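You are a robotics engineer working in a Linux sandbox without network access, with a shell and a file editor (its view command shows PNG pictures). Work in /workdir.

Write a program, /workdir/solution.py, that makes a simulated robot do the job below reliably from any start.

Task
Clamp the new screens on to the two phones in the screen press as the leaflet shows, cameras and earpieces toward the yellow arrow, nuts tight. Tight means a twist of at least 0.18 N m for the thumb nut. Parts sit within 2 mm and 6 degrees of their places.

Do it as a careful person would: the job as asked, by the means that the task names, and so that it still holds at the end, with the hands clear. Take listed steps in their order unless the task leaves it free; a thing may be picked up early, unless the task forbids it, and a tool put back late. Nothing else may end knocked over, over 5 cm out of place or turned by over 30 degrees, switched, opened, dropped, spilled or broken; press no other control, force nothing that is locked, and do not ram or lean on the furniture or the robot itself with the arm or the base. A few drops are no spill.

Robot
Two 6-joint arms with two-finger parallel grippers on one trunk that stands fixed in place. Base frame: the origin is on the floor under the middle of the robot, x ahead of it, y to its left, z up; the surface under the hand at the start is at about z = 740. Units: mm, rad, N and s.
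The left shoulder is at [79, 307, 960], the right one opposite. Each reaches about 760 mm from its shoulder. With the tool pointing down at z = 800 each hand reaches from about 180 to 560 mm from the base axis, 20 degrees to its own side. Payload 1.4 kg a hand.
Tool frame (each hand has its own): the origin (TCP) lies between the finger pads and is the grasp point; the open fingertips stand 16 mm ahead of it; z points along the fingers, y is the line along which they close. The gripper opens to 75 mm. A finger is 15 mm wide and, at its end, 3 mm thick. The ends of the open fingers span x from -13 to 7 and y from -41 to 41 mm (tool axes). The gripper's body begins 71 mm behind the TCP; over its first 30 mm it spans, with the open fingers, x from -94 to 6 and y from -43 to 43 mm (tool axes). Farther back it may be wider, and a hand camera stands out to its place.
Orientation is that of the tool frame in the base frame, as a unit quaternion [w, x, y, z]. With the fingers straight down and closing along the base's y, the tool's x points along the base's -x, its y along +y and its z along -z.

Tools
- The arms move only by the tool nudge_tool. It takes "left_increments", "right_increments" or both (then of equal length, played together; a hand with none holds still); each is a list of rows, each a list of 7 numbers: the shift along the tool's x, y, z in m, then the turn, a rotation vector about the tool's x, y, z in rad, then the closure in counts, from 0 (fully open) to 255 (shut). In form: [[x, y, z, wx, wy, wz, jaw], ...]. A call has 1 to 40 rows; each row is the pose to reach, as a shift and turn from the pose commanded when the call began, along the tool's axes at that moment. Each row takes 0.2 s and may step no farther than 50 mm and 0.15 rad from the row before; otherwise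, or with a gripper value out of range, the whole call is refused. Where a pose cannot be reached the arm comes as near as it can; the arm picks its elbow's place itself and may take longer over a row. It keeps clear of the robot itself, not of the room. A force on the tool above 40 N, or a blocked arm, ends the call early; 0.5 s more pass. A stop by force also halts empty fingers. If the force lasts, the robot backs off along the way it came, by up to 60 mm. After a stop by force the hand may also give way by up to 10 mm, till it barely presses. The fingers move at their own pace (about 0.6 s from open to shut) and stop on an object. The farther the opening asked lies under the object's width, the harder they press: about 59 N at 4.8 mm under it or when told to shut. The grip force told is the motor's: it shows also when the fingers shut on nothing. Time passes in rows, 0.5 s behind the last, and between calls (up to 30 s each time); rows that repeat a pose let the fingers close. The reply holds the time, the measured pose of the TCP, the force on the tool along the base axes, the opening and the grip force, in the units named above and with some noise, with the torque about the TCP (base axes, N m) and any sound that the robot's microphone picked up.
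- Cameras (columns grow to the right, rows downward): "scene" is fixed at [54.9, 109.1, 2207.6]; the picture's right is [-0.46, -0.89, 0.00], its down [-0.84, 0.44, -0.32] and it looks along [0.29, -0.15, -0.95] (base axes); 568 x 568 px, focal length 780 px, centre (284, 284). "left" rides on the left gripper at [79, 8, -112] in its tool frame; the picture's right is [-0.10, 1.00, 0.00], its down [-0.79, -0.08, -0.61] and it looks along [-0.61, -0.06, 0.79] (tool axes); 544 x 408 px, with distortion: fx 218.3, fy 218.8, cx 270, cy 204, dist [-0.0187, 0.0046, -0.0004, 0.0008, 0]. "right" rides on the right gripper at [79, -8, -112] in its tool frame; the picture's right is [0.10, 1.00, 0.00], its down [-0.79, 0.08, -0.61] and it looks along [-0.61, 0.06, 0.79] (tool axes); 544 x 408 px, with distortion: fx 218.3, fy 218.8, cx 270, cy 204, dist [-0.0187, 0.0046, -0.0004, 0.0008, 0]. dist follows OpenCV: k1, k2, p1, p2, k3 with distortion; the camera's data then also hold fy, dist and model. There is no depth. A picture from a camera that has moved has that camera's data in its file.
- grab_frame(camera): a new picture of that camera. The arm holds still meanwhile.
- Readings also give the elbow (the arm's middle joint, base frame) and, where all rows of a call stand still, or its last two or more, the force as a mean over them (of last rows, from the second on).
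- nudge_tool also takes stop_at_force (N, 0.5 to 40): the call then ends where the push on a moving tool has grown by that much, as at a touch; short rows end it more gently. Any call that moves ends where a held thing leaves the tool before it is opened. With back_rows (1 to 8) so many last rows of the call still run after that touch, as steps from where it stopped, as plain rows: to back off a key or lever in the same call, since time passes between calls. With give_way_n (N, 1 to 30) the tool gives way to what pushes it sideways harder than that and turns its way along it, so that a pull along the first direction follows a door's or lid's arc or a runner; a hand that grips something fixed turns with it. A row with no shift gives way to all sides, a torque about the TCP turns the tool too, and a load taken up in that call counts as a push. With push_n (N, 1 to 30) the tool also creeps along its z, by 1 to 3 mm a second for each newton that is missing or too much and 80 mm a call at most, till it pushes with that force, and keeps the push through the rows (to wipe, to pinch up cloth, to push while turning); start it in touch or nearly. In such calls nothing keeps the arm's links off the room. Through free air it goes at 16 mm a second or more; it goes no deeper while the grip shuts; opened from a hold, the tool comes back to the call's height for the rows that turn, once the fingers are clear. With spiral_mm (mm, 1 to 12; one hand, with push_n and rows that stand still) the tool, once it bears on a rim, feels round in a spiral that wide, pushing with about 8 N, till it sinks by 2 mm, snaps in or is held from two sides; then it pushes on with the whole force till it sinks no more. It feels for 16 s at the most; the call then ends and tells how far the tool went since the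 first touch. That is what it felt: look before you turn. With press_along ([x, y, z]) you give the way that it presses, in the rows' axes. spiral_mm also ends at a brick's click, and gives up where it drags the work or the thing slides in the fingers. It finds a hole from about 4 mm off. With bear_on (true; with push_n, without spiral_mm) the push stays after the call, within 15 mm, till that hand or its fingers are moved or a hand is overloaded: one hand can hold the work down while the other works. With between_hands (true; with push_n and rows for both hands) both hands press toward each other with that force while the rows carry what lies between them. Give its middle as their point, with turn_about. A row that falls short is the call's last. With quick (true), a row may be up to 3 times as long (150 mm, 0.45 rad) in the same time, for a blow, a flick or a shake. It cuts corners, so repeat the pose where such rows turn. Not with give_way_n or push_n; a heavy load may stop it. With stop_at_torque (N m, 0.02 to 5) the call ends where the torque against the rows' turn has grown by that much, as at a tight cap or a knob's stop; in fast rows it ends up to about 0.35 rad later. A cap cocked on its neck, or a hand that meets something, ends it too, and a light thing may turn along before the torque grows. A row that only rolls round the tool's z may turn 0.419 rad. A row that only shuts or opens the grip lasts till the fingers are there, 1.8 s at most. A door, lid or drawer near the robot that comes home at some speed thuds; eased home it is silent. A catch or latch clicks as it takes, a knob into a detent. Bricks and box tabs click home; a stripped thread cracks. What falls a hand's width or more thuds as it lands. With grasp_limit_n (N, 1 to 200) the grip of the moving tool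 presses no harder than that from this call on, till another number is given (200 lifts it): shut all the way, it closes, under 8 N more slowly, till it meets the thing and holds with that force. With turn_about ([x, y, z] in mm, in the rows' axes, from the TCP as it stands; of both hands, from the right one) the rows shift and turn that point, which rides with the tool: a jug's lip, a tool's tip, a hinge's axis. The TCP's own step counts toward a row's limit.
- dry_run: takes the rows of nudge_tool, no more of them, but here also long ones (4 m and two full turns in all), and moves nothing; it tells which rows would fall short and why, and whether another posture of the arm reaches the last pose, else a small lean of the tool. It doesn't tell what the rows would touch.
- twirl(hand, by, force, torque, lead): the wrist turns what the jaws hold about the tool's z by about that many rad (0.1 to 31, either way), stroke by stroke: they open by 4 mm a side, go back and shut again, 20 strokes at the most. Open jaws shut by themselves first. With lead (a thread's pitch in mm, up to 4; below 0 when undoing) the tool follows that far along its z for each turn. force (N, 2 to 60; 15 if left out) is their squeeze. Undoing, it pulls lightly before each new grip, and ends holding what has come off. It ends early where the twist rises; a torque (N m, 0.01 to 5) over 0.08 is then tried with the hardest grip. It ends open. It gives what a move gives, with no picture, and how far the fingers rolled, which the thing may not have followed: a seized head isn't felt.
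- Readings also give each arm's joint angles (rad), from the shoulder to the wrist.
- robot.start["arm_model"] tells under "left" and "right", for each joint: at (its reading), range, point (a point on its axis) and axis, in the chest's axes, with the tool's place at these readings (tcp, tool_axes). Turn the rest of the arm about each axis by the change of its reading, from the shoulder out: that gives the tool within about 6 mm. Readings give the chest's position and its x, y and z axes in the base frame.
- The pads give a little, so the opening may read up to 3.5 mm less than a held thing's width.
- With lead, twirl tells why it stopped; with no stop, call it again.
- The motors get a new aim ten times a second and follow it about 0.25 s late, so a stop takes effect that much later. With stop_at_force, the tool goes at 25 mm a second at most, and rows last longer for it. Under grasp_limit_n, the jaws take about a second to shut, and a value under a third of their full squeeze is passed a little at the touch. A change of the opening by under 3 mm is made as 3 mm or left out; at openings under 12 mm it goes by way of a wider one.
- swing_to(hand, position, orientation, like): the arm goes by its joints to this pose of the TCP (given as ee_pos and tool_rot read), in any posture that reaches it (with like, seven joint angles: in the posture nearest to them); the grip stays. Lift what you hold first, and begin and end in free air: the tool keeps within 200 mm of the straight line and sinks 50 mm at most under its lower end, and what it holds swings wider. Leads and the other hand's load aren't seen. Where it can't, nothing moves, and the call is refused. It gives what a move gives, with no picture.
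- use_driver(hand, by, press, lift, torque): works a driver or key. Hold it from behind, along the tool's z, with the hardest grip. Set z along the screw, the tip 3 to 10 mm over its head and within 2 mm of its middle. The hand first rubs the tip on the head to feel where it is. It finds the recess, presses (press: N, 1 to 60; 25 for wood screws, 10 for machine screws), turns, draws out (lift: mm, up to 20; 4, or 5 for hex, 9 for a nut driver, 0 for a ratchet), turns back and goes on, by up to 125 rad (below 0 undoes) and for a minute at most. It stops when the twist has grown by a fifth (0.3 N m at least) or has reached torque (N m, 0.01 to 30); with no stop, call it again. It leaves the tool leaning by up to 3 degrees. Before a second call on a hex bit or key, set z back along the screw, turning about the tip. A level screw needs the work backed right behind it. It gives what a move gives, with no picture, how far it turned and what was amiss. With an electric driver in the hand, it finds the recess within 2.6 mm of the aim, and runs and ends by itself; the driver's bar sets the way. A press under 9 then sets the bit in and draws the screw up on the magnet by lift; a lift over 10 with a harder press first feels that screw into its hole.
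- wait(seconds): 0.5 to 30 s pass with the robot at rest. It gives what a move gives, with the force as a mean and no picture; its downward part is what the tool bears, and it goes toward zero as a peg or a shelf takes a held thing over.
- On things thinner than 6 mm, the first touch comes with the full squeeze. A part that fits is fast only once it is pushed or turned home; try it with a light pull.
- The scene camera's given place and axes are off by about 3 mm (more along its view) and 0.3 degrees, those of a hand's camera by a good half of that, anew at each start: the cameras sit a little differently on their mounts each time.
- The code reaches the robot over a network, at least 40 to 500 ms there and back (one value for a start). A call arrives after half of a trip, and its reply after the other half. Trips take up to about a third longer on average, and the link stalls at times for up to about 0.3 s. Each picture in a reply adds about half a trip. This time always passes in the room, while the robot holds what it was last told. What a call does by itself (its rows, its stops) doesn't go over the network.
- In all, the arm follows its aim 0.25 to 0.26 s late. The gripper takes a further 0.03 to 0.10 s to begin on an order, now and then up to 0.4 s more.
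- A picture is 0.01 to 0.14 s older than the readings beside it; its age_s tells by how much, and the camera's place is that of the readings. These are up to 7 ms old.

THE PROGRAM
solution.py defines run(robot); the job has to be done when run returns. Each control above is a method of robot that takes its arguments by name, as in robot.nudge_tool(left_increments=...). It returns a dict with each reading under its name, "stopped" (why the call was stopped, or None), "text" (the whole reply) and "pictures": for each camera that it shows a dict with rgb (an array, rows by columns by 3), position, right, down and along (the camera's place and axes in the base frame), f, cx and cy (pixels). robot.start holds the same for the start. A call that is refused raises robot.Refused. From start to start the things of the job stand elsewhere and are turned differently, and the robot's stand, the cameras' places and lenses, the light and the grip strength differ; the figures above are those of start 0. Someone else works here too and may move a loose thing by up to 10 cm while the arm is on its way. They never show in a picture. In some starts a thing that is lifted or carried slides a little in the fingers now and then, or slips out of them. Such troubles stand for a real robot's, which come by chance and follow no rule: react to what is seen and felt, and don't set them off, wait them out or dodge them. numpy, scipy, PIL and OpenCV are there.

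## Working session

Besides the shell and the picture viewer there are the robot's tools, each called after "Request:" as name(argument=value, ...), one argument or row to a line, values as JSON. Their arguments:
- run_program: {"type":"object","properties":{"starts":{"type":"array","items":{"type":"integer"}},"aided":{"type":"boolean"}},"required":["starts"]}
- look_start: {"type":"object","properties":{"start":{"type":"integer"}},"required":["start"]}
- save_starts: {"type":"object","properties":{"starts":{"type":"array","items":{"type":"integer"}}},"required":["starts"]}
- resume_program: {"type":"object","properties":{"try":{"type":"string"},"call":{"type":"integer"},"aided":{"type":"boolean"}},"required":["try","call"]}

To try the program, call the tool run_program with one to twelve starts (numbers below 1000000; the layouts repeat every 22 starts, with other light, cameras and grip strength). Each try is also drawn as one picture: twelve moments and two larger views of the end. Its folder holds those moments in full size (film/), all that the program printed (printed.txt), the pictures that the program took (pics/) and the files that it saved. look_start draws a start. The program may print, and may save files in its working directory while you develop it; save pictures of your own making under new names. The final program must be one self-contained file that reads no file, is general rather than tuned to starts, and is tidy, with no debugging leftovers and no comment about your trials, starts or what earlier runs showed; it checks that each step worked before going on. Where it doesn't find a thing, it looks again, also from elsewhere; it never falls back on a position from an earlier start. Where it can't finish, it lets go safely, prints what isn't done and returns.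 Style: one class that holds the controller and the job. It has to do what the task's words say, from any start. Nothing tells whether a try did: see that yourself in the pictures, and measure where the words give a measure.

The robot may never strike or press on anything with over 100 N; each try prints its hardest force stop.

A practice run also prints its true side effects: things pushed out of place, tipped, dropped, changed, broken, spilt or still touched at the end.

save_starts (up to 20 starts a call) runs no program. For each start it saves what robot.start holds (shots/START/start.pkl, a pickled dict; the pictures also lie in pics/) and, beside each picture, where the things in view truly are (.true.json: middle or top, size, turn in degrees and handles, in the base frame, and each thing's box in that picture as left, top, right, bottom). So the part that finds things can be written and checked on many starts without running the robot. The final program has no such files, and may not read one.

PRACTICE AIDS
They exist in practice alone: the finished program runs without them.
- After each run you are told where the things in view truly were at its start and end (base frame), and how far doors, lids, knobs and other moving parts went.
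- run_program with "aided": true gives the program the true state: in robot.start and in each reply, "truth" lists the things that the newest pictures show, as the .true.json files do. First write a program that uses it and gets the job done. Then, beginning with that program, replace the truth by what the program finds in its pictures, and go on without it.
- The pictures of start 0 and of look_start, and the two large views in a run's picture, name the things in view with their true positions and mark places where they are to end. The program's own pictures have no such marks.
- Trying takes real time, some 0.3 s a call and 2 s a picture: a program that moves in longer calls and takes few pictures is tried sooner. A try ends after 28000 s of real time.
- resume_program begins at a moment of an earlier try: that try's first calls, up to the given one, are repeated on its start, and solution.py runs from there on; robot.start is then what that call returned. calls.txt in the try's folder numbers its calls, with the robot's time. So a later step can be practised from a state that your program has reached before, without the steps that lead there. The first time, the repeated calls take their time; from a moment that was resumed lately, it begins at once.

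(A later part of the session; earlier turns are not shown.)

View /workdir/runs/061_start169/film.png

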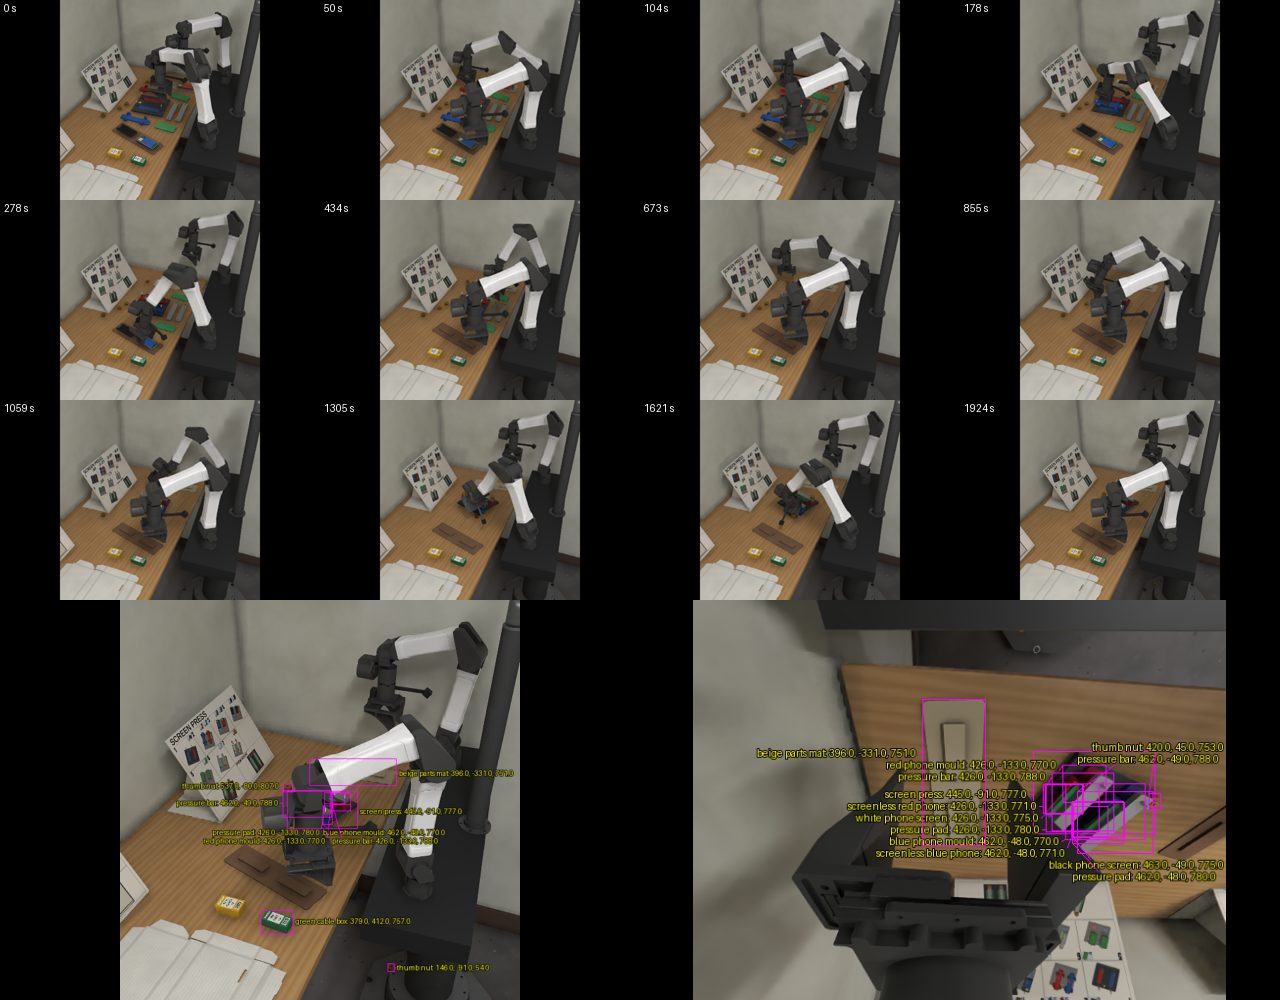

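View /workdir/runs/061_start170/film.png

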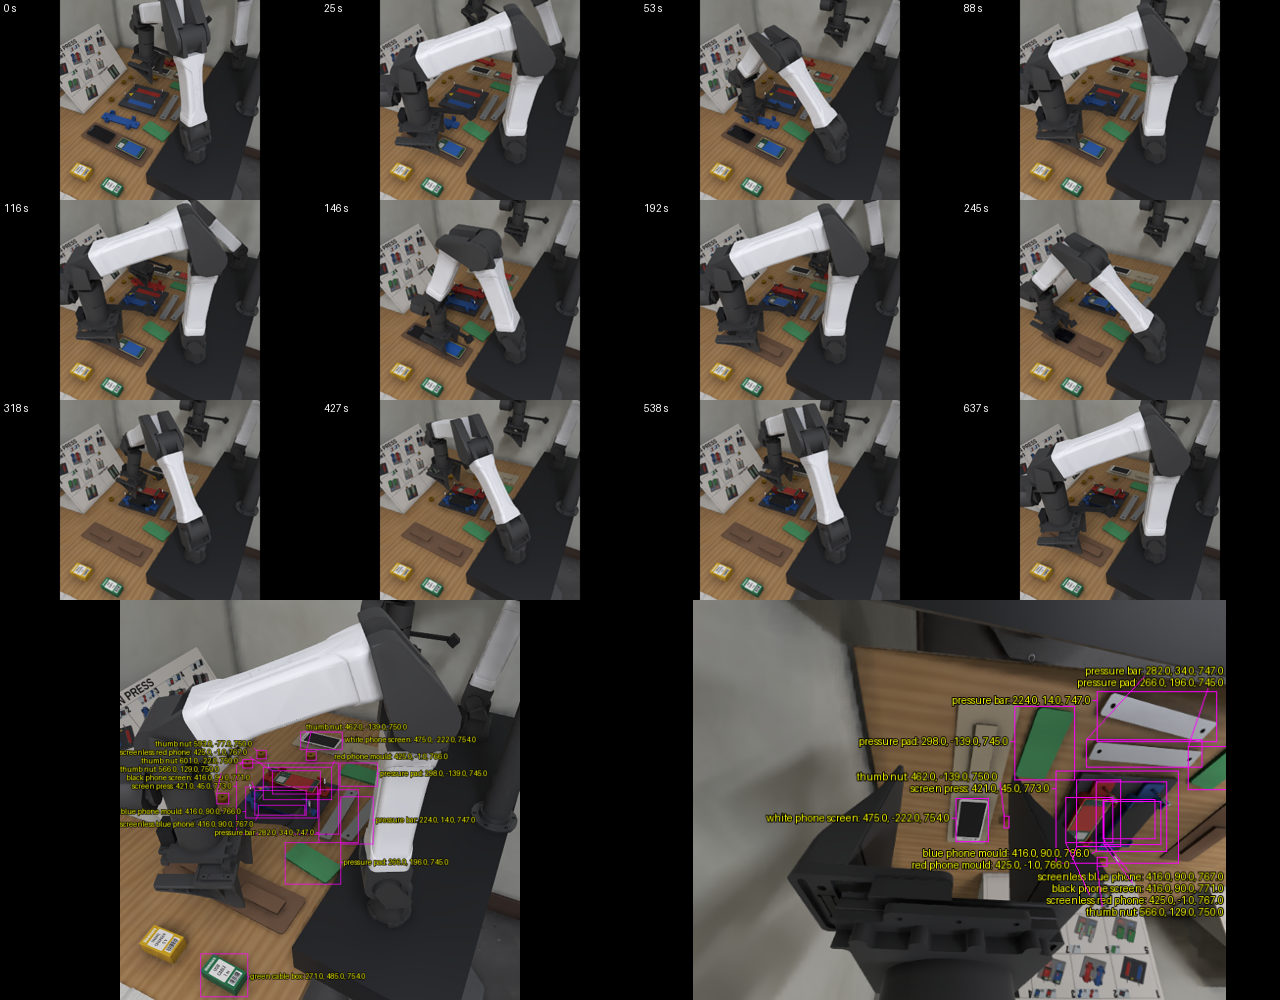

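```bash
cd /workdir && cat src/e_job.py
```

```text
    # Finding the parts.

    def seek(self, view, things):
        """Seeks the things in a view.
        The table, and so the room up to the wall on the right, reaches a little past each."""
        for thing in things:
            if not thing.found and (view.fits or thing is self.press):
                self.search(view, thing)
                if thing.found and thing is self.black_screen:
                    expected = 0 if thing.last is None else heading(thing.last)
                    if self.earpiece_ahead(view, thing) + 0.25 * np.cos(heading(thing.local) - expected) < 0:
                        self.turn_round(thing)
            if thing.found:
                margin = 280 if thing is self.press else 30
                self.wall = min(self.wall, apply(self.pose(thing), thing.pieces[0].points)[:, 1].min() - margin)

    def survey(self, things, near=None):
        """Looks over the table, from more and more places, till these things are on the map."""
        right, left = self.arms
        stations = [(arm, x, y, z, 0, lean * DEG)
                    for arm, y, z in ((right, -260, 1000), (left, 130, 1000), (right, -430, 970), (right, -100, 970),
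                                      (left, 300, 970), (left, 40, 950))
                    for x, lean in ((390, 5), (260, 0), (510, 22))]
        stations += [(arm, 250, y, 890, 0, -0.2) for arm, y in ((right, -480), (right, -120), (left, 120))]
        if near is not None:
            stations.sort(key=lambda station: norm(station[1:3] - near[:2] + (250 * station[5], 0)))
            arm = min(self.arms, key=lambda arm: norm(arm.shoulder - near) + 60 * arm.parked)
            stations[:0] = [(arm, max(near[0] + ahead, 260), near[1], z, yaw, 0)
                            for ahead, z, yaw in ((25, 890, 0), (-25, 900, 0), (25, 870, 0.7), (25, 870, -0.7))]
        for arm, x, y, z, yaw, lean in stations:
            if all(thing.found for thing in things) and (near is not None or all(a.surveyed for a in self.arms)):
                break
            pose = self.within_reach(arm, hand_pose((x, max(y, self.wall + 100), z), yaw, lean))
            if self.leeway(arm, pose) < 0:
                continue
            self.use(arm)
            arm.jaw = 0
            self.travel(arm, pose)
            view = self.take_view(arm)
            self.fit_fingers(view)
            self.track(view)
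            self.seek(view, things)
            arm.surveyed = True
        return all(thing.found for thing in things)

    def turn_round(self, thing):
        """Swaps the ends of a thing's frame."""
        change = np.eye(len(self.cov))
        change[thing.states, thing.states] = adjoint(spin(np.pi))
        thing.local, self.cov = thing.local @ spin(np.pi), change @ self.cov @ change.T

    def earpiece_ahead(self, view, screen):
        """How much more clearly the earpiece slot shows at a screen's front end than at its back."""
        pose = self.relate(screen, view.arm.camera)[0]
        marks = []
        for end in (1, -1):
            slot, beside = (project(view.picture, apply(pose,
                                                        lattice((51, y, 2.7), (54, y + 8, 2.7), 0.5) * (end, end, 1)))
                            for y in (-6, -21))
            if not sample(view.free, np.r_[slot, beside], cv2.INTER_NEAREST).all():
                return 0.0
            marks.append(np.log((sample(view.light, slot).mean() + 0.003)
                                / (sample(view.light, beside).mean() + 0.003)))
        self.debug("earpiece", marks)
        return (marks[0] - marks[1]) * (1 if screen.name == "black screen" else -1)

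    # Planning a grip.

    @staticmethod
    def jaw_gap(thing, grip):
        return min(np.ptp(thing.pieces[0].corners @ grip[:3, 1]) + 14, 75)

    def grip_pose(self, thing, yaw, lean, back=0.0):
        """The tool in a part's frame, with the fingers' lowest corner at the height that suits the part."""
        centre = np.clip(lean / (40 * DEG), -1, 1) * 4
        on_riser = thing.parent is self.table and abs(thing.local[2, 3] - RISER) < 1.5
        height = max(self.TIP_HEIGHT[thing.kind], -1 if on_riser else 0.3) + (7 - abs(centre)) * np.sin(abs(lean))
        return spin(yaw) @ hand_pose((-back, 0, height), 0, lean) @ frame((-centre, 0, -16))

    def room_at(self, points, thing, margins=0.0):
        """How far these points stay from all things but this one."""
        room, margins = 20.0, np.broadcast_to(margins, len(points))
        for other in self.things + self.fixtures:
            if other.found and other is not thing:
                local = apply(inv(self.pose(other)), points)
                near = (np.abs(local[:, :2]) < other.size[:2] / 2 + 27).all(1) & (local[:, 2] < POST_TOP + 12)
                for piece in other.pieces if near.any() else ():
                    low, high = (*piece.outline.min(0), piece.bottom), (*piece.outline.max(0), piece.top)
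                    room = min(room, (box_distance(local[near], low, high) - margins[near]).min())
        return room

    def clearance(self, tool, thing, opening):
        """The room that the open hand has at this pose, apart from the thing that it handles."""
        fingers, body = apply(raised(tool, 6), self.finger_points(opening)), apply(tool, BODY_POINTS)
        room = self.room_at(np.r_[fingers, body], thing, np.r_[np.zeros(len(fingers)), np.full(len(body), 6)])
        return min(room, body[:, 2].min() - self.pose(self.table)[2, 3] - 3)

    def outlook(self, tool, thing):
        """The room around the camera's line of sight to a nut; other parts are too long to be hidden."""
        lines = [np.linspace(apply(tool, (0, 0, 14)) + (0, 0, 9), apply(raised(tool, up), CAMERA), 30)
                 for up in (0, 45)]
        return self.room_at(np.vstack(lines), thing) if thing.kind == "nut" else np.inf

    def platform_room(self, arm, tool, opening, *more_points, descent=np.inf):
        """The room that the hand has as it comes down past the platform, both truly and by the readings."""
        def room(pose):
            placed = apply(pose, points)
            placed[:, 2] += np.clip(PLATFORM[0, 2] - placed[:, 2], 0, descent)
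            return box_distance(placed, *PLATFORM).min() - self.berth

        points = np.vstack([self.finger_points(opening), BODY_POINTS, *more_points])
        true = room(tool)
        return true if true > 25 else min(true, room(forward(arm.shoulder, self.aim(arm, tool))[0]))

    def overhang(self, tool, pose, thing):
        """How far the hand stands out behind a far part, where the leaflet may be leaning."""
        edge = max(apply(pose, thing.pieces[0].points)[:, 0].max() + 12, self.pose(self.press)[0, 3] + 140)
        body = apply(tool, BODY_POINTS)
        return (body[:, 0] - edge - 0.5 * (body[:, 2] - self.pose(self.table)[2, 3])).max()

    def stance_cost(self, arm, thing, pose, grip, lift):
        """What speaks against gripping the part like this at this pose, and lifting it; infinite if it can't be."""
        tool = pose @ grip
        leeway = self.leeway(arm, tool)
        leeway = leeway if leeway < 0 else min(leeway, self.leeway(arm, raised(tool, lift)))
        if leeway < 0.02 or self.overhang(tool, pose, thing) > 0:
            return np.inf
        gap = self.jaw_gap(thing, grip)
        room = min(self.clearance(tool, thing, gap), self.platform_room(arm, tool, gap, SIGHT_LINE))
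        if room < 1:
            return np.inf
        outlook = self.outlook(tool, thing)
        cramp = 3 * max(5 - min(room, outlook), 0) + 200 * (outlook < 1)
        stretch = max(0.85 + STRAIGHT - self.posture(arm, tool)[2], 0)
        tried = sum(norm(pack(inv(stance) @ tool)[3:]) < 8 * DEG for stance in thing.stances)
        outside = max(self.wall - apply(tool, BODY_POINTS)[:, 1].min(), 0)
        return 80 * max(0.12 - leeway, 0) + cramp + 35 * stretch + 4 * tried**2 + outside

    def plan(self, thing, start, goal, lift=15.0, rough=False):
        """The best arm and grip that take a part from start to goal in one go, or None.
        For a nut that need only get there roughly, the hand may lean farther."""
        is_round, keyed = thing.kind == "nut", thing.kind in ("phone", "screen")
        yaws = np.arange(0, 360, 180 if not is_round else 4 if rough else 12) * DEG
        leans = [*range(-25, self.MOST_LEAN[thing.kind] + 1, 5), *(range(38, 57) if rough and is_round else ())]
        options = itertools.product(leans, (0,) if is_round else (0, 10, -10, 20, -20))
        best = SimpleNamespace(cost=np.inf)
        options = [(abs(lean - 4) + 2 * max(lean - 42, 0) + abs(back), lean * DEG, back) for lean, back in options]
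        for base, lean, back in sorted(options):
            grips = [self.grip_pose(thing, yaw, lean, back) for yaw in yaws]
            for arm in self.arms if base < best.cost else ():
                costs = np.array([self.stance_cost(arm, thing, start, grip, 15) for grip in grips], float)[:, None]
                if np.isfinite(costs).any():
                    costs = base + costs + [self.stance_cost(arm, thing, goal, grip, lift) for grip in grips]
                    costs[~np.eye(len(yaws), dtype=bool) & keyed] = np.inf
                    i, j = np.unravel_index(costs.argmin(), costs.shape)
                    if costs[i, j] < best.cost:
                        best = SimpleNamespace(cost=costs[i, j], arm=arm, grip=grips[i], lean=lean,
                                               turn=spin(yaws[j] - yaws[i]))
        return best if best.cost < np.inf else None

    def fits_at(self, thing, pose, gap=8, ignored=()):
        """Whether a thing at this pose would lie clear of the others, and of the trays unless it is on top of them."""
        half = thing.corners.max(0) * (1, 1, 0)
        points, height = apply(pose, lattice(-half, half, 8)), (pose - self.pose(self.table))[2, 3]
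        for other in self.things + [fixture for fixture in self.fixtures if fixture.size[2] > height + 5.5]:
            if other.found and other not in (thing, *ignored):
                reach = other.corners.max(0)[:2]
                if box_distance(apply(inv(self.pose(other)), points)[:, :2], -reach, reach).min() < gap:
                    return False
        return True

    def plan_relay(self, thing, goal, lift, limit):
        """The plan that takes a part to a vacated place from which its goal costs less than limit, and that place."""
        start, table = self.pose(thing), self.pose(self.table)
        for yaws in ((0,),) if thing.kind == "nut" else ((0, 180), (25, -25, 155, 205), (60, -60, 120, -120),
                                                         (90, -90)):
            best = (np.inf, None, None)
            for spot, yaw in itertools.product(self.spots, yaws):
                pose = table @ spot @ spin(yaw * DEG)
                on_riser = spot[2, 3] > RISER / 2
                if (on_riser and (not thing.rest or yaw % 180)) or not self.fits_at(thing, pose):
                    continue
                second = self.plan(thing, pose, goal, lift)
                first = second and second.cost < limit and self.plan(thing, start, pose, rough=True)
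                if first:
                    cost = first.cost + 2 * second.cost + 60 * (thing.kind == "screen" and not on_riser)
                    best = min(best, (cost, first, spot @ spin(yaw * DEG) @ first.turn), key=lambda entry: entry[0])
            if best[1]:
                return best[1:]
        return None

    def odd_grips(self, thing):
        """The ways to grip a fallen part about its middle. A nut may be taken from any side,
        but it keeps its attitude only if the fingers close square to its axis."""
        start, is_round = self.pose(thing), thing.kind == "nut"
        middle, ground = apply(start, thing.middle), apply(start, thing.corners)[:, 2].min()
        along = np.arctan2(start[1, 2], start[0, 2]) if is_round else heading(start)
        variants = (range(0, 360, 15), range(-30, 31, 15), [0]) if is_round else ([0, 180], [0], [0, 6, 10, 14, 17])
        plans = []
        for arm, lean, skew, bank, height in itertools.product(self.arms, range(-45, 55, 9), *variants):
            side = frame(middle + (0, 0, height), (0, 0, along + skew * DEG))
            tool = side @ frame(turn=(bank * DEG, 0, 0)) @ hand_pose(ORIGIN, 0, lean * DEG) @ frame((0, 0, -10))
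            fingers = apply(tool, self.finger_points(self.jaw_gap(thing, inv(start) @ tool)))
            grip = inv(start) @ raised(tool, max(ground + 1 - fingers[:, 2].min(), 0))
            slant = abs(grip[2, 1]) * is_round
            cost = self.stance_cost(arm, thing, start, grip, 15) + (abs(lean - 4) + 2 * abs(bank)) / 3 + 4 * height
            plans.append(SimpleNamespace(cost=cost + 100 * slant * np.sqrt(1.1 - slant**2), arm=arm, grip=grip,
                                         lean=lean * DEG, axis=side[:3, int(is_round)], square=slant < 0.3))
        return sorted((plan for plan in plans if plan.cost < np.inf), key=lambda plan: plan.cost)

    def tippings(self, thing, plans, turn):
        """The plans that allow a fallen part to be turned this far toward upright,
        each with the part's attitude after that."""
        start, steepest = self.pose(thing), (57 if thing.kind == "nut" else 77) * DEG
        for plan, way in itertools.product(plans, (1, -1) if turn else (1,)):
            tipped = frame(turn=plan.axis * way * turn * DEG) @ frame(-apply(start, thing.middle)) @ start
            if (tipped[2, 2] > start[2, 2] - 0.01 and (tipped @ plan.grip)[2, 2] < -np.cos(steepest)
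                    and (plan.square or not turn)):
                lowest = apply(tipped, np.r_[thing.corners, apply(plan.grip, self.finger_points(25))])[:, 2].min()
                yield plan, raised(tipped, -lowest)

    def plan_tipping(self, thing):
        """The plan for gripping a fallen part, and a pose at a vacated place from which it drops the right way up.
        One on its back gets on to its side first, and one that is hard to get at may only be moved."""
        table, is_round = self.pose(self.table), thing.kind == "nut"
        tilt = np.arccos(np.clip(self.pose(thing)[2, 2], -1, 1)) / DEG
        turns = [min(tilt, 45) if tilt < 125 else 72, 0]
        if is_round:
            turns = np.maximum(min(tilt, 90) - np.array([0, 9, 17, 90]), 0)
        best, plans = (np.inf, None, None), self.odd_grips(thing)
        for turn in turns:
            tippings = itertools.islice(self.tippings(thing, plans, turn), 100)
            for (plan, tipped), spot, yaw in itertools.product(tippings, self.spots, np.arange(0, 360, 30) * DEG):
                place = frame(spot[:3, 3], (0, 0, yaw)) @ tipped
                cost = (plan.cost + 2 * (turns[0] - turn)
                        + (10 * (1 + place[0, 2]) if is_round else 30 * (1 - place[2, 2])))
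                cost += abs(norm(place[:2, 3] - plan.arm.shoulder[:2]) - 400) / 10
                if cost < best[0] and spot[2, 3] < RISER / 2:
< truncated lines 239-273 >
...shift @ self.pose(thing) @ stance.end
        way = [raised(end, 40), tool @ frame((0, 0, -18)), *[blend(tool, end, share) for share in np.linspace(0, 1, 5)]]
        if min(self.leeway(arm, pose) for pose in way) < 0.05:
            return -np.inf
        room = min(self.platform_room(arm, raised(tool, -3 * stance.force), stance.opening, descent=0),
                   self.platform_room(arm, end, 75))
        return room if room < 0 else min(room, *[self.clearance(pose, thing, stance.opening) - stance.force
                                                 for pose in way])

    def plan_drag(self, thing):
        """The arm, stance and shift that draw a thing to where it can be gripped, or None.
        At worst it may shove a nut along."""
        start = self.pose(thing)
        stances = [*(self.hooks(thing) if thing.kind != "screen" else ()), *self.presses(thing)]
        angles = np.array([0, 30, -30, 180, 90, -90, 60, -60, 135, -135]) * DEG
        for gap, angle, length in [*itertools.product((20, 8), angles, (50, 70, 30)),
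                                   *itertools.product([1], angles, (25, 45))]:
            way = np.array([np.cos(angle), np.sin(angle), 0])
            shift, short = frame(length * way), frame(0.8 * length * way) @ start
            if not (self.fits_at(thing, shift @ start, gap, self.nuts * (gap == 1)) and self.plan(thing, short, short)):
                continue
            best = (np.inf, None)
            for arm, stance in itertools.product(self.arms, stances):
                if not stance.side or stance.side * way @ start[:3, 1] > 0.92:
                    room = min(self.drag_room(arm, thing, stance, shift), 8)
                    if room > 0 and stance.cost - room < best[0]:
                        best = (stance.cost - room, SimpleNamespace(**vars(stance), arm=arm, shift=shift))
            if best[1]:
                return best[1]
        return None

    def plan_flattening(self, thing):
        """The drag that hooks a leaning part behind its upper edge and draws it out till it lies flat, or None.
        At worst it may shove a light part along."""
        start, ground = self.pose(thing), self.pose(self.table)[2, 3]
        side, width = -np.sign(start[2, 1]), thing.size[1]
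        foot = frame((*apply(start, (0, side * width / 2, 0))[:2], ground), (0, 0, heading(start)))
        top = apply(inv(foot) @ start, (0, -side * width / 2, 0))
        best = (np.inf, None)
        for length, depth, arm, lean, yaw in itertools.product((55, 45, 35, 25), (5, 2, -1), self.arms,
                                                               (5, -15, 25), (0, np.pi)):
            flat = foot @ frame((0, side * (length - width / 2), 0))
            tips = hand_pose(ORIGIN, yaw, lean * DEG) @ frame((-7 * np.sign(lean), 0, -16))
            plan = SimpleNamespace(grip=inv(start) @ foot @ frame(top - (0, side * 6.5, depth)) @ tips,
                                   end=frame((0, -side * (width / 2 + 3), 1)) @ tips,
                                   opening=0, force=0, arm=arm, shift=flat @ inv(start))
            room = min(self.drag_room(arm, thing, plan, plan.shift),
                       self.clearance(raised(start @ plan.grip, -6), thing, 0), 3)
            cost = abs(lean) / 10 - room - depth / 2 + (-length if self.fits_at(thing, flat, 1) else length) / 5
            if room > 0 and cost < best[0] and self.fits_at(thing, flat, 10, self.pads + self.bars + self.nuts):
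                best = (cost, plan)
        return best[1]

    # Handling a part.

    def lose(self, thing):
        thing.found, thing.known, thing.last = False, False, self.relate(thing, self.table)[0]

    def sight(self, arm, thing):
        """Looks at a thing that is about to be gripped, and takes it off the map if it has gone.
        A nut may just be hidden."""
        view = self.look(arm, *[self.press] * (thing.parent is self.press), thing)
        if thing.number in view.fits:
            return view
        if thing.kind == "nut" and self.visible_edges(view, thing, self.draw_labels(view))[1] < 0.4:
            return view
        self.lose(thing)
        if thing.tumbled:
            self.search(view, thing)
        raise RuntimeError(f"the {thing.name} is not where it was")

    def pick(self, thing, plan):
        def goal():
            return self.pose(thing) @ plan.grip

        arm, gap = plan.arm, self.jaw_gap(thing, plan.grip)
        self.use(arm)
        arm.jaw = 0
        if self.platform_room(arm, goal(), 75) < 3:
            self.set_jaws(arm, gap)
        thing.stances.append(goal())
        self.travel(arm, raised(goal(), 45))
        view = self.sight(arm, thing)
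        if thing.kind == "screen" and self.earpiece_ahead(view, thing) < -0.25:
            self.turn_round(thing)
            raise RuntimeError("the earpiece is at the other end")
        arm.jaw = closure(gap)
        tolerance = spread(2 if thing.kind == "nut" else 4, 1.5, 0.8, 0.8, 2.5, 2) * (1.5 if thing.tumbled else 1)
        room = self.clearance(goal(), thing, gap)
        if room < -0.5:
            raise RuntimeError(f"there is no room for the fingers beside the {thing.name}")
        try:
            self.servo(arm, arm.tool, goal, tolerance, lambda: self.sight(arm, thing), PLATE_TOP * (room < 8), give=3.5)
        except RuntimeError:
            if thing.tumbled:
                self.lose(thing)
            raise
        self.set_jaws(arm, 0, grasp_limit_n=self.SQUEEZE[thing.kind])
        if not self.grips(arm, thing):
            self.lose(thing)
            raise RuntimeError(f"the fingers missed the {thing.name}")
        self.hold(arm, thing)
        self.look(arm, thing)

    def hold(self, arm, thing):
        """Hangs a thing on the tool in the map; the fingers have centred it between them."""
        thing.home = self.relate(thing, self.table)[0]
        if abs(thing.home[2, 3] - thing.rest) < 1 and thing.home[2, 2] > np.cos(DEG):
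            self.spots.append(thing.home)
        self.attach(thing, arm.tool)
        arm.held = thing
        if thing.kind != "nut" and not thing.tumbled:
            across = thing.local[1, :2]
            thing.local = thing.local @ spin(-np.arctan(across[0] / across[1]))
        thing.local[1, 3] -= apply(thing.local, thing.middle)[1]
        self.loosen(thing, spread(0.7, 0.7, 0.2, 0.4, 0.3, 0.5))

    def let_go(self, arm, parent, place):
        """Opens the fingers just over a pose on the table or the press, and draws the hand away."""
        thing, arm.held = arm.held, None
        self.attach(thing, parent)
        self.settle(thing, place, spread(99, 99, 1.2, 0.7, 0.7, 999))
        self.set_jaws(arm, self.opening(arm) + 15)
        tool = self.pose(arm.tool)
        if thing.tumbled:
            self.lose(thing)
        self.glide(arm, self.within_reach(arm, tool @ frame((0, 0, -45)) if thing.tumbled else raised(tool, 45)))

    def set_down(self, arm, place):
        """Lays the held thing at a pose on the table. A nut that has tipped in the fingers is left to right itself."""
        def goal():
            tip = pack(inv(gripped) @ thing.local)[3:] * (thing.kind == "nut" or thing.tumbled)
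            return self.pose(self.table) @ raised(place, 1 + 8 * norm(tip)) @ frame(turn=tip)

        thing, gripped = arm.held, arm.held.local
        self.travel(arm, raised(goal(), 14) @ inv(thing.local))
        self.look(arm, thing)
        try:
            self.servo(arm, thing, goal, spread(3, 3, 2, 3, 3, 3), lambda: self.look(arm, thing))
        except RuntimeError:
            if self.pose(thing)[2, 3] > goal()[2, 3] + 20 or not self.grips(arm, thing):
                raise
        self.let_go(arm, self.table, place)

    def settle(self, thing, place, sigmas):
        """Tells the map that a thing has come to rest at this pose on its parent; a nut may be turned any way."""
        information = np.diag(sigmas**-2)
        if thing.kind == "nut":
            place = place @ spin(heading(inv(place) @ thing.local))
        self.loosen(thing, spread(0.7, 0.7, 2.5, 2, 2, 0.7))
        self.fuse(thing, thing.parent, information, information @ pack(inv(thing.local) @ place))

    def drag(self, thing, plan):
        """Sets the fingertips behind a thing or on it, and draws it over the table."""
        def poised():
            return self.pose(thing) @ plan.grip @ frame((0, 0, -2 if plan.force else -18))

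        def end():
            return self.pose(self.table) @ place @ plan.end

        arm, place = plan.arm, inv(self.pose(self.table)) @ plan.shift @ self.pose(thing)
        way = (place - self.relate(thing, self.table)[0])[:3, 3] * (1, 1, 0)
        self.use(arm)
        self.set_jaws(arm, plan.opening)
        self.travel(arm, raised(end(), 40))
        self.sight(arm, thing)
        try:
            self.glide(arm, raised(poised(), 11))
            self.servo(arm, arm.tool, poised, spread(2.5, 2, 2, 1.5, 3, 3), lambda: self.look(arm, thing))
            tool = self.pose(thing) @ plan.grip
            self.glide(arm, tool, 2)
            shares = np.r_[np.zeros(1 + plan.force), eased(norm(way) / 2.5)]
            down = np.outer(np.minimum(np.arange(len(shares)), plan.force + 0.5), (0, 0, -1))
            self.drive(arm, [self.aim(arm, blend(tool, end(), share)) for share in shares],
                       down + np.outer(shares, way / norm(way)))
            self.drive(arm, [arm.joints])
        finally:
            self.glide(arm, raised(end(), 45))
        self.lose(thing)
        thing.last = place

    def misfit(self, thing, seat):
        """How far a part is shifted and turned from a pose in the press."""
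        return pack(inv(seat) @ self.relate(thing, self.press)[0])

    def watch(self, arm):
        """Looks at the press and at the part in the hand."""
        view = self.look(arm, self.press, arm.held)
        if arm.held.number not in view.fits and (arm.held is not self.black_screen or not self.sees_press(view)):
            raise RuntimeError(f"the {arm.held.name} has shifted in the fingers")
        return view

    def centre(self, arm, place, tolerance, straight=0.0, give=0.0):
        """Brings the held part to a pose in the press, which may lie straight mm deep in a pocket."""
        def observe():
            self.watch(arm)
            if straight and self.misfit(arm.held, place)[2] > 0.6 * straight:
                raise RuntimeError(f"the {arm.held.name} has caught on the mould")

        self.servo(arm, arm.held, lambda: self.pose(self.press) @ place, tolerance, observe, straight, give)

    def carrying(self, arm, place):
        """The tool's pose at which the held part has a pose in the press."""
        return self.pose(self.press) @ place @ inv(arm.held.local)

    def engage(self, arm, mouth, tolerance):
        """Lines the held part up over its posts and lowers it a little; if it sits on their tips, tries round about."""
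        thing = arm.held
        for x, y in ((0, 0), (0, 0), (1.5, 0), (-1.5, 0), (0, 1.3), (0, -1.3), (2.8, 0), (-2.8, 0)):
            place = frame((x, y, 0)) @ mouth
            self.centre(arm, raised(place, 4), tolerance)
            self.glide(arm, self.carrying(arm, raised(place, -4)), 1.3)
            self.watch(arm)
            self.debug("sunk", thing, mouth)
            miss = self.misfit(thing, place)
            if miss[2] + abs(miss[4]) * thing.size[0] / 2 < -0.8 and np.abs(miss[:2]).max() < 2.2:
                return
        raise RuntimeError(f"the {thing.name} does not go in")

    def lower(self, arm, seat):
        """Slides the held part down the posts, and works it to and fro where it catches."""
        thing, stuck = arm.held, False
        for number in range(14):
            before = self.misfit(thing, seat)[2]
            depth = min(before + stuck, 5 if stuck else 13 if before > 34 else 40)
            heights = np.linspace(before + 1.5 * stuck, before - depth, 19 if stuck else 13)
            path = [self.aim(arm, self.carrying(arm, raised(seat, height))) for height in heights]
            sway = np.sin(np.arange(len(path)) * np.pi / 3) * (4.5 if stuck else 1.2 * (depth < 14))
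            way = apply(spin((1 + number // 2 * 0.5) * np.pi / 2), self.pose(self.press)[:3, 0])
            self.drive(arm, path, np.outer(sway, way) - (0, 0, 1))
            self.watch(arm)
            self.debug("lowered", thing, seat)
            after = self.misfit(thing, seat)[2]
            if after < (4 if stuck else 1.5):
                return
            stuck = before - after < max(depth - 3, 1.5)
        raise RuntimeError(f"the {thing.name} is stuck")

    def slide_on(self, arm, seat):
        """Puts the held mould or bar over its posts."""
        mouth = raised(seat, POST_TOP - seat[2, 3])
        self.travel(arm, self.carrying(arm, raised(mouth, 14)))
        self.watch(arm)
        self.engage(arm, mouth, spread(0.8, 0.7, 3, 1.5, 1, 0.35))
        self.lower(arm, seat)
        self.drive(arm, [arm.joints])

    def set_on(self, arm, seat):
        """Puts the held nut over its post, and lowers it on to the thread."""
        mouth = raised(seat, POST_TOP - seat[2, 3])
        self.travel(arm, self.carrying(arm, raised(mouth, 14)))
        self.watch(arm)
        self.engage(arm, mouth, spread(0.7, 0.7, 3, 2, 2, 30))
        self.glide(arm, self.carrying(arm, seat), 1.3, (0, 0, -1))
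        self.watch(arm)
        self.debug("lowered", arm.held, seat)
        self.drive(arm, [arm.joints])

    def lay_in(self, arm, seat):
        """Brings the held part in between the posts, and centres it just over its seat in the mould."""
        thing = arm.held
        mouth = raised(seat, BRACKET_TOP - seat[2, 3])
        gate = frame((0, np.sign(seat[1, 3]) * 85, -8)) @ mouth
        if self.relate(thing, self.press)[0][1, 3] / gate[1, 3] > 0.9:
            self.travel(arm, self.carrying(arm, gate))
            self.look(arm, self.press, thing)
        self.travel(arm, self.carrying(arm, raised(mouth, 12)))
        self.watch(arm)
        self.centre(arm, raised(mouth, 4), spread(1.3, 1.3, 3, 2, 1.5, 1))
        gap, straight = {"screen": (3.2, 0), "phone": (1.8, 11)}.get(thing.kind, (1.8, 0))
        self.centre(arm, raised(seat, gap), spread(0.7, 0.6, 1.8, 1.5, 1.2, 0.6), straight, give=1)
        self.debug("lowered", thing, seat)

    def insert(self, arm, thing, seat):
        """Takes the held part to its seat, lets it go and looks where it has come to lie."""
        method = {"mould": self.slide_on, "bar": self.slide_on, "nut": self.set_on}.get(thing.kind, self.lay_in)
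        for tries_left in (2, 1, 0):
            try:
                method(arm, seat)
                break
            except RuntimeError as error:
                self.debug("HITCH", error)
                if not tries_left or not self.grips(arm, thing):
                    raise
        self.let_go(arm, self.press, seat)
        self.sight(arm, thing)
        self.debug("seated", thing, seat)
```

```bash
cd /workdir && cat src/f_nut.py; cat exp/replay.py; cat exp/dev.py
```

```text
    # Running the nuts down.

    def nut_grip(self, nut, yaw, lean):
        """The tool's pose around a nut on its post."""
        return self.pose(self.press) @ frame(nut.local[:3, 3] + (0, 0, 1)) @ self.grip_pose(nut, yaw, lean)

    def plan_strokes(self, nut):
        """The arm and lean that turn a nut farthest in one stroke, and the yaws at which that begins and ends."""
        best = SimpleNamespace(merit=-np.inf)
        for arm, lean in itertools.product(self.arms, np.arange(0, 46, 5) * DEG):
            away = self.pose(nut)[:3, 3] - arm.shoulder
            yaws = np.arctan2(away[1], away[0]) - heading(self.pose(self.press)) + np.arange(105, -106, -5) * DEG
            costs = [self.stance_cost(arm, nut, self.pose(nut), inv(self.pose(nut)) @ self.nut_grip(nut, yaw, lean), 10)
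                     for yaw in yaws]
            for usable, run in itertools.groupby(zip(costs, yaws), lambda pair: pair[0] < 7):
                run = [yaw for _, yaw in run]
                merit = run[0] - run[-1] - 2.5 * lean
                if usable and len(run) > 8 and merit > best.merit:
                    best = SimpleNamespace(merit=merit, arm=arm, lean=lean, first=run[0], last=run[-1])
        if best.merit == -np.inf:
            raise RuntimeError("neither arm can turn the nut")
        return best

    def swivel(self, nut, plan, yaw, pitch=0.13, **options):
        """Turns the hand about a nut's post to this yaw, and gives the angle by which it went clockwise."""
        def present():
            across = self.relate(plan.arm.tool, self.press)[0][:2, 1]
            middle = (plan.first + plan.last) / 2
            return middle + np.angle(complex(across[1], -across[0]) * np.exp(-1j * middle))

        before = present()
        yaws = np.linspace(before, yaw, int(abs(yaw - before) / pitch) + 2)[1:]
        self.drive(plan.arm, [self.aim(plan.arm, self.nut_grip(nut, each, plan.lean)) for each in yaws], **options)
        return before - present()

    def nip_up(self, nut, plan, yaw):
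        """Goes on from this yaw in small steps, and tells whether the nut comes to hold the full twist at rest."""
        twists = [0.0]
        for yaw in np.arange(yaw - 0.06, plan.last, -0.06):
            self.swivel(nut, plan, yaw, 0.04)
            twists.append(self.reply[f"{plan.arm.name}_moment"][2])
            self.debug("twist", twists[-1], self.opening(plan.arm), self.reply[f"{plan.arm.name}_grasp_force"])
            if twists[-1] > self.NUT_TORQUE and sum(twists[-2:]) > 1.7 * self.NUT_TORQUE:
                return True
        return False

    def run_down(self, nut, gap=None):
        """Turns a nut stroke by stroke till it is this far over its bar or, with no gap given, till it is tight."""
        def start():
            return self.nut_grip(nut, plan.first, plan.lean)

        def observe():
            if not self.sees_press(self.look(arm, self.press, nut)):
                raise RuntimeError("the press is not where it was")

        if nut.tight:
            return
        plan = self.plan_strokes(nut)
        arm, tolerance = plan.arm, spread(3, 4, 2.5, 3, 3, 6)
        self.use(arm)
        arm.jaw = closure(50)
        self.travel(arm, raised(start(), 25))
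        for _ in range(int(75 / (plan.first - plan.last))):
            observe()
            self.debug("nut", nut.local[:3, 3] - (0, 0, BAR_TOP), "off", pack(inv(start()) @ self.pose(arm.tool))[:3])
            if np.abs(pack(inv(start()) @ self.pose(arm.tool)) / tolerance).max() > 1:
                self.servo(arm, arm.tool, start, tolerance, observe)
            to_go = (nut.local[2, 3] - BAR_TOP - (-9 if gap is None else gap)) * 2 * np.pi / PITCH
            if to_go < 1:
                return
            self.set_jaws(arm, 0, grasp_limit_n=self.NUT_SQUEEZE)
            if not self.grips(arm, nut):
                raise RuntimeError("the fingers missed the nut")
            turned = self.swivel(nut, plan, max(plan.last, plan.first - to_go), stop_at_torque=0.2)
            nut.local[2, 3] = max(nut.local[2, 3] - turned * PITCH / (2 * np.pi), BAR_TOP)
            self.loosen(nut, spread(0.02, 0.02, 0.12, 0.1, 0.1, 0))
            self.debug("stroke", round(turned, 2), self.reply[f"{arm.name}_moment"][2], self.reply["stopped"])
            nut.tight = (self.reply["stopped"] and nut.local[2, 3] < BAR_TOP + 1.5
                         and self.nip_up(nut, plan, plan.first - turned))
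            self.set_jaws(arm, 50)
            if nut.tight:
                return
            self.swivel(nut, plan, plan.first)
        raise RuntimeError("the nut does not come tight")

    # The job.

    def sees_press(self, view):
        return any(number == self.press.number or self.nodes[number].parent is self.press for number in view.fits)

    def is_seated(self, thing, seat):
        """Whether a part sits in its place; if so, the map is told that it rests there.
        Glare on the black screen's rim can make it seem farther aside than its pocket lets it lie."""
        if not thing.found:
            return False
        yaw = heading(self.relate(thing, self.press)[0])
        seat = seat @ spin({"nut": yaw, "phone": 0, "screen": 0}.get(thing.kind, np.pi * round(yaw / np.pi)))
        miss = self.misfit(thing, seat)
        on_posts = thing.kind in ON_POSTS
        glare = thing is self.black_screen and thing.parent is self.press and 1.8 < abs(miss[1]) < 5
        highest = miss[2] + np.abs(miss[[4, 3]]) @ thing.size[:2] / 2
        misses = np.r_[abs(miss[0]) if glare else norm(miss[:2]), abs(miss[2]), highest]
        if abs(miss[5]) > 5 * DEG or (misses > np.r_[2, 1.3, 2.5] + on_posts + 0.6 * glare).any():
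            return False
        self.attach(thing, self.press)
        if glare:
            thing.local = seat
        play = 0.3 if on_posts else 99
        self.settle(thing, seat, spread(play, play, 0.2, 0.15, 0.15, play))
        return True

    def free_hands(self):
        """After a mishap: lays back what a hand still holds, and brings the open hands up."""
        for arm in self.arms:
            thing = arm.held
            if thing is not None and self.grips(arm, thing):
                self.set_down(arm, thing.home)
            elif thing is not None:
                self.lose(thing)
                arm.held = None
            elif arm.jaw == 255:
                self.set_jaws(arm, self.opening(arm) + 14)
            if not arm.parked:
                self.rise(arm)

    def persist(self, step, tries):
        """Repeats a step till it tells that it has worked."""
        mishap = None
        for _ in range(tries):
            try:
                if mishap:
                    self.free_hands()
                mishap = None
                if step() is not False:
                    return
            except (RuntimeError, self.robot.Refused) as error:
                mishap = error
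                print(f"Trying again: {error}.")
                self.debug("TROUBLE", error)
        raise RuntimeError(mishap or "a part does not stay in its place")

    def find(self, things):
        """Puts things on the map that may lie anywhere on the table."""
        try:
            self.persist(partial(self.survey, things), 2)
        except RuntimeError:
            missing = [thing.name for thing in things if not thing.found]
            if missing:
                raise LookupError("there is no sign of the " + ", the ".join(missing))

    @staticmethod
    def lift_over(thing, seat):
        return POST_TOP + 8 - seat[2, 3] if thing.kind in ON_POSTS else 20

    def phone_is_ready(self, screen, seat, covered):
        """Fingers that lift a screen may catch the phone under it,
        so that is sought and seated anew once it lies bare."""
        phone = self.phones[self.screens.index(screen)]
        if covered:
            phone.doubted = True
        elif phone.doubted:
            if phone.done:
                phone.done = False
                self.lose(phone)
            phone.done = self.advance(phone, raised(seat, -phone.size[2]))
            phone.doubted = not phone.done
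        return phone.done

    def flatten(self, thing):
        """Draws a part down on to the table if it leans there too much to be gripped; tells whether that was tried."""
        if apply(self.relate(thing, self.table)[0], thing.corners)[:, 2].min() > 8:
            return False
        if self.leans(thing, 27):
            plan = self.plan_flattening(thing)
        else:
            plan = self.leans(thing, 11 if thing.kind == "screen" else 18) and self.plan_drag(thing)
        if plan:
            self.drag(thing, plan)
        return bool(plan)

    def draw_out(self, thing):
        plan = self.plan_drag(thing)
        if plan is None:
            self.lose(thing)
            raise RuntimeError(f"neither hand can get at the {thing.name}")
        self.drag(thing, plan)

    def advance(self, thing, seat):
        """Takes a part to its seat, or else to a better place on the way; tells whether it sits there."""
        if not thing.found and not self.survey([thing], near=apply(self.pose(self.table), thing.last[:3, 3])):
            thing.last = None
            self.find([thing])
        if self.is_seated(thing, seat):
            return True
        stacked = self.relate(thing, self.table)[0][2, 3] > PLATE_TOP
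        if thing.kind == "screen" and not self.phone_is_ready(thing, seat, stacked):
            return False
        if self.flatten(thing):
            return False
        start, goal, lift = self.pose(thing), self.pose(self.press) @ seat, self.lift_over(thing, seat)
        plan = relay = None
        if not thing.tumbled:
            plan = self.plan(thing, start, goal, lift)
            unsure = thing is self.black_screen and stacked
            cost = plan.cost if plan and not unsure else np.inf
            relay = (cost > 50 and self.plan(thing, start, start, rough=True)
                     and self.plan_relay(thing, goal, lift, cost - 12))
        if thing.tumbled or (thing.kind == "nut" and not plan and not relay):
            thing.tumbled, relay = True, self.plan_tipping(thing)
        if relay:
            self.pick(thing, relay[0])
            self.set_down(relay[0].arm, relay[1])
        elif plan:
            self.pick(thing, plan)
            self.insert(plan.arm, thing, seat @ plan.turn)
        else:
            self.draw_out(thing)
        return self.is_seated(thing, seat)

    def install(self, things, seats):
        """Seats a set of parts, the easiest first; parts that are alike go wherever they go best."""
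        costs = np.zeros((len(things), len(seats)))
        for (i, thing), (j, seat) in itertools.product(enumerate(things), enumerate(seats)):
            plan = self.plan(thing, self.pose(thing), self.pose(self.press) @ seat, self.lift_over(thing, seat))
            way = norm(self.misfit(thing, seat)[:2])
            costs[i, j] = np.inf if thing.name != things[j].name else (plan.cost if plan else 150) + way / 20
        for i, j in sorted(zip(*linear_sum_assignment(costs)), key=lambda pair: costs[pair]):
            self.persist(partial(self.advance, things[i], seats[j]), 12)
            things[i].done = True

    def assemble(self):
        self.find(self.things)
        for thing in self.phones + self.screens:
            self.add_tray(thing)
        height, sides = PLATE_TOP + self.moulds[0].size[2], (BAY_Y, -BAY_Y)
        self.install(self.moulds, [frame((0, y, PLATE_TOP)) for y in sides])
        for pair in (self.phones, self.screens, self.pads):
            self.install(pair, [frame((*mould.local[:2, 3], height)) for mould in self.moulds])
            height += pair[0].size[2]
        self.install(self.bars, [frame((0, y, height)) for y in sides])
        self.install(self.nuts, [frame((x, y, THREAD_TOP)) for x in (POST_X, -POST_X) for y in sides])
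        self.clamp()

    def clamp(self):
        """A bar would tip under a single nut, so one waits just over it while the other is tightened."""
        for side in (1, -1):
            near, far = sorted((nut for nut in self.nuts if nut.local[1, 3] * side > 0),
                               key=lambda nut: nut.local[0, 3])
            for nut, gap in ((near, 0.6), (far, None), (near, None)):
                self.persist(partial(self.run_down, nut, gap), 4)

    def run(self):
        try:
            self.assemble()
            print("Both screens are clamped on, and all four nuts are tight.")
        except (RuntimeError, LookupError) as error:
            print(f"Giving up: {error}.")
            print("Not in place:", ", ".join(thing.name for thing in self.things[1:] if not thing.done) or "nothing")
            print("Nuts that are not tight:", sum(not nut.tight for nut in self.nuts))
        for step in (self.free_hands, *[partial(self.park, arm) for arm in self.arms]):
            try:
                step()
            except (RuntimeError, self.robot.Refused) as error:
                print(f"While clearing the hands: {error}.")
"""usage: replay.py RUN [call numbers to draw]; replays the log through the program kept in the run folder (or the current one with --cur)."""
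import sys,pickle,glob,importlib.util,os
import numpy as np, cv2
def load(path):
    sp=importlib.util.spec_from_file_location('sol',path); m=importlib.util.module_from_spec(sp); sp.loader.exec_module(m); return m
def folder(r): return glob.glob(f'/workdir/runs/{r}*')[0] if not os.path.isdir(f'/workdir/runs/{r}') else f'/workdir/runs/{r}'
def logof(r): return pickle.load(open(folder(r)+'/log.pkl','rb'))
def decode(c): return {**c,'pictures':{a:{**b,'rgb':cv2.imdecode(b['rgb'],1)} for a,b in c['pictures'].items()}}
class End(BaseException): pass
class Play:
    class Refused(Exception): pass
    def __init__(s,r,stop=10**9): s.start,s.all=logof(r); s.log=[]; s.stop=stop
    def __getattr__(s,n):
        def f(**k):
            if len(s.log)>=min(len(s.all),s.stop): raise End
            m,_,c=s.all[len(s.log)]
            if m!=n: print('diverged at',len(s.log),m,n); raise End
            s.log.append(0)
            if isinstance(c,str): raise s.Refused(c)
            return decode(c)
        return f
def overlay(m,job,view,sc=2):
    im=cv2.resize(np.ascontiguousarray(view.picture['rgb']),None,fx=sc,fy=sc,interpolation=cv2.INTER_CUBIC); dr=job.draw_labels(view)
    for t in job.things:
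        if not t.found: continue
        e,_=job.visible_edges(view,t,dr)
        if len(e.points)==0: continue
        M=job.relate(t,view.arm.camera)[0]; uv,_=job.trace(view,M,e.points,e.along); f,o,g=job.match_edges(view,e,M,1.5)
        for a,b,gg in zip(uv,f,g):
            x,y=np.round((a+.5)*sc-.5).astype(int); im[y:y+1+(sc>2),x:x+1+(sc>2)]=(0,255,0) if gg and np.linalg.norm(a-b)<.6 else (255,255,0) if gg else (255,0,255)
    return im
if __name__=='__main__':
    args=[a for a in sys.argv[2:] if not a.startswith('--')]; want=list(map(int,args)); zoom='--zoom' in sys.argv; ims=[]
    if '--raw' in sys.argv:
        _,L=logof(sys.argv[1])
        for k in want:
            while not L[k-1][0]=='grab_frame': k-=1
            sc=4 if zoom else 2; ims.append(cv2.resize(list(decode(L[k-1][2])['pictures'].values())[0]['rgb'],None,fx=sc,fy=sc,interpolation=cv2.INTER_CUBIC))
    else:
        m=load('/workdir/solution.py'); rb=Play(sys.argv[1],max(want) if want else 10**9)
        class J(m.Dev):
            def track(s,view,*a,**k):
                super().track(view,*a,**k)
                if len(rb.log) in want: ims.append(overlay(m,s,view,4 if zoom else 2))
        job=m.restore(J,rb) if m.STATE else J(rb)
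        try: m.script(job)
        except (End,RuntimeError) as e: print('end',repr(e))
        open('/workdir/v/replay.txt','w').write('\n'.join(job.lines)+'\n')
    if ims:
        ims=[im[420:980,720:1440] if zoom else im[:570,130:950] for im in ims]
        if len(ims)>1: ims+=[ims[0]*0]*(len(ims)%2); ims=[np.hstack(ims[i:i+2]) for i in range(0,len(ims),2)]
        cv2.imwrite('/workdir/v/a.png',np.vstack(ims)[...,::-1])

import pickle, time, traceback
np.set_printoptions(precision=1, suppress=True, linewidth=200)
def nice(x): return np.r_[x[:3], x[3:] / DEG]
T0, LIMIT = time.time(), 7000
class Recorder:
    def __init__(s, robot): s._r = robot; s.log = []; s.start = robot.start; s.Refused = robot.Refused
    def __getattr__(s, n):
        def f(**k):
            if time.time() - T0 > LIMIT: raise TimeoutError('dev limit')
            try: r = getattr(s._r, n)(**k)
            except s.Refused as e:
                s.log.append((n, k, str(e))); raise
            c = {a: b for a, b in r.items() if a not in ('pictures',)}
            c['pictures'] = {a: {**b, 'rgb': cv2.imencode('.png', np.asarray(b['rgb']))[1]} for a, b in r.get('pictures', {}).items()}
            s.log.append((n, k, c)); return r
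        return f
class Dev(ScreenPressJob):
    lines = []
    def say(s, *a): s.lines.append(f'[{len(s.robot.log)}] ' + ' '.join(str(x) for x in a))
    def debug(s, what, *a):
        if what == 'candidate': t, p, f = a; f and f.quality > .5 and s.say('  cand', t.name, p[:3, 3], p[:3, 2], f and f'{f.share:.2f} {f.quality:.2f} {f.strain:.0f}')
        elif len(a) == 2 and hasattr(a[0], 'kind'): s.say(what.upper(), a[0].name, nice(pack(inv(a[1]) @ s.relate(a[0], s.press)[0])), 'F', [np.array(s.reply[h + '_wrist_force']) for h in ('right', 'left')])
        else: s.say(what, *a)
    def trace_servo(s, node, e, tol): s.say('   servo', getattr(node, 'name', 'tool'), nice(e), f'{np.abs(e / tol).max():.1f}')
    def track(s, view, first=()):
        super().track(view, first); s.view = view
        s.say('      see', ' '.join(f"{''.join(w[:3] for w in s.nodes[n].name.split())}:{f.quality:.2f}/{f.strain:.0f}{'M' * int(f.moved)}" for n, f in view.fits.items()), '' if view.arm.held is None else nice(pack(inv(view.arm.held.local))))
    def drive(s, arm, path, *a, **k):
        q = arm.joints
        try: super().drive(arm, path, *a, **k)
        finally: s.say('      drive', arm.name[0], len(path), 'want', np.round((path[-1] - q) * 1e3).astype(int), 'miss', np.round((arm.joints - path[-1]) * 1e3).astype(int), 'sag', np.round(arm.sag * 1e3).astype(int))
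    def set_jaws(s, arm, o, **k):
        super().set_jaws(arm, o, **k); s.say('   jaws', o, s.opening(arm), s.reply[arm.name + '_grasp_force'])
    def pick(s, t, p):
        if hasattr(s.robot, '_r') and isinstance(s.robot, Recorder): checkpoint(s)
        s.say('PICK', t.name, p.arm.name, f'lean {p.lean / DEG:.0f} cost {p.cost:.0f}', p.grip[:3, 3], 'at', s.pose(t)[:3, 3]); super().pick(t, p)
    def run_down(s, n, gap=None):
        if isinstance(s.robot, Recorder): checkpoint(s)
        s.say('TURN', n.local[:2, 3].round(), gap); super().run_down(n, gap)
    def drag(s, t, p): isinstance(s.robot, Recorder) and checkpoint(s); s.say('DRAG', t.name, s.pose(t)[:3, 3], p.shift[:2, 3], p.arm.name, p.force, p.grip[:3, 2] * 57); super().drag(t, p)
    def set_down(s, a, p): s.say('DOWN', p[:3, 3].round()); super().set_down(a, p)
    def send(s, arm, *a, **k):
        try: super().send(arm, *a, **k)
        finally:
            for l in s.reply.get('text', '').splitlines():
                if 'sound' in l or 'hear' in l or 'microphone' in l: s.say('SOUND', l)
def upgrade(job):
    job.black_screen = job.screens[0]
    for n in job.nodes: vars(n).setdefault('kind', None)
    for t in job.things:
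        c = t.name.split()[0]; t.pieces = globals()[t.kind + '_shape'](*[c] * (c != t.kind))
        vars(t).setdefault('tumbled', False); vars(t).setdefault('doubted', False); t.middle = t.pieces[0].corners.mean(0); t.corners = np.vstack([p.corners for p in t.pieces])
    if not hasattr(job, 'fixtures'):
        job.fixtures, seen = [], []
        for p in [p for p in job.spots if p[2, 3] > 9] + [t.local for t in job.phones + job.screens if t.found and not hasattr(t, 'home')]:
            if all(norm((p - q)[:3, 3]) > 60 for q in seen): seen.append(p); job.add_tray(job.add_node(job.table, p, np.zeros(6)))
def restore(cls, rec):
    import base64, zlib
    job = cls.__new__(cls); vars(job).update(pickle.loads(zlib.decompress(base64.b64decode(STATE[1])))); upgrade(job); job.robot = rec; BASE[0] = STATE[0]; return job
STATE = None
def devrun(robot, script):
    rec = Recorder(robot); job = restore(Dev, rec) if STATE else Dev(rec); t0 = time.time()
    try: script(job)
    except Exception: job.say(traceback.format_exc()); print(traceback.format_exc().splitlines()[-1])
    open('dev.txt', 'w').write('\n'.join(job.lines) + '\n')
    pickle.dump((robot.start, rec.log), open('log.pkl', 'wb')); print('calls', len(rec.log), 'real', round(time.time() - t0), 'cpu', round(time.process_time()))
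def checkpoint(job):
    d = {k: v for k, v in vars(job).items() if k not in ('robot', 'view')}; d['reply'] = {k: v for k, v in job.reply.items() if k != 'pictures'}
    pickle.dump(d, open(f'ck{len(job.robot.log) + BASE[0]}.pkl', 'wb'))
BASE = [0]
```

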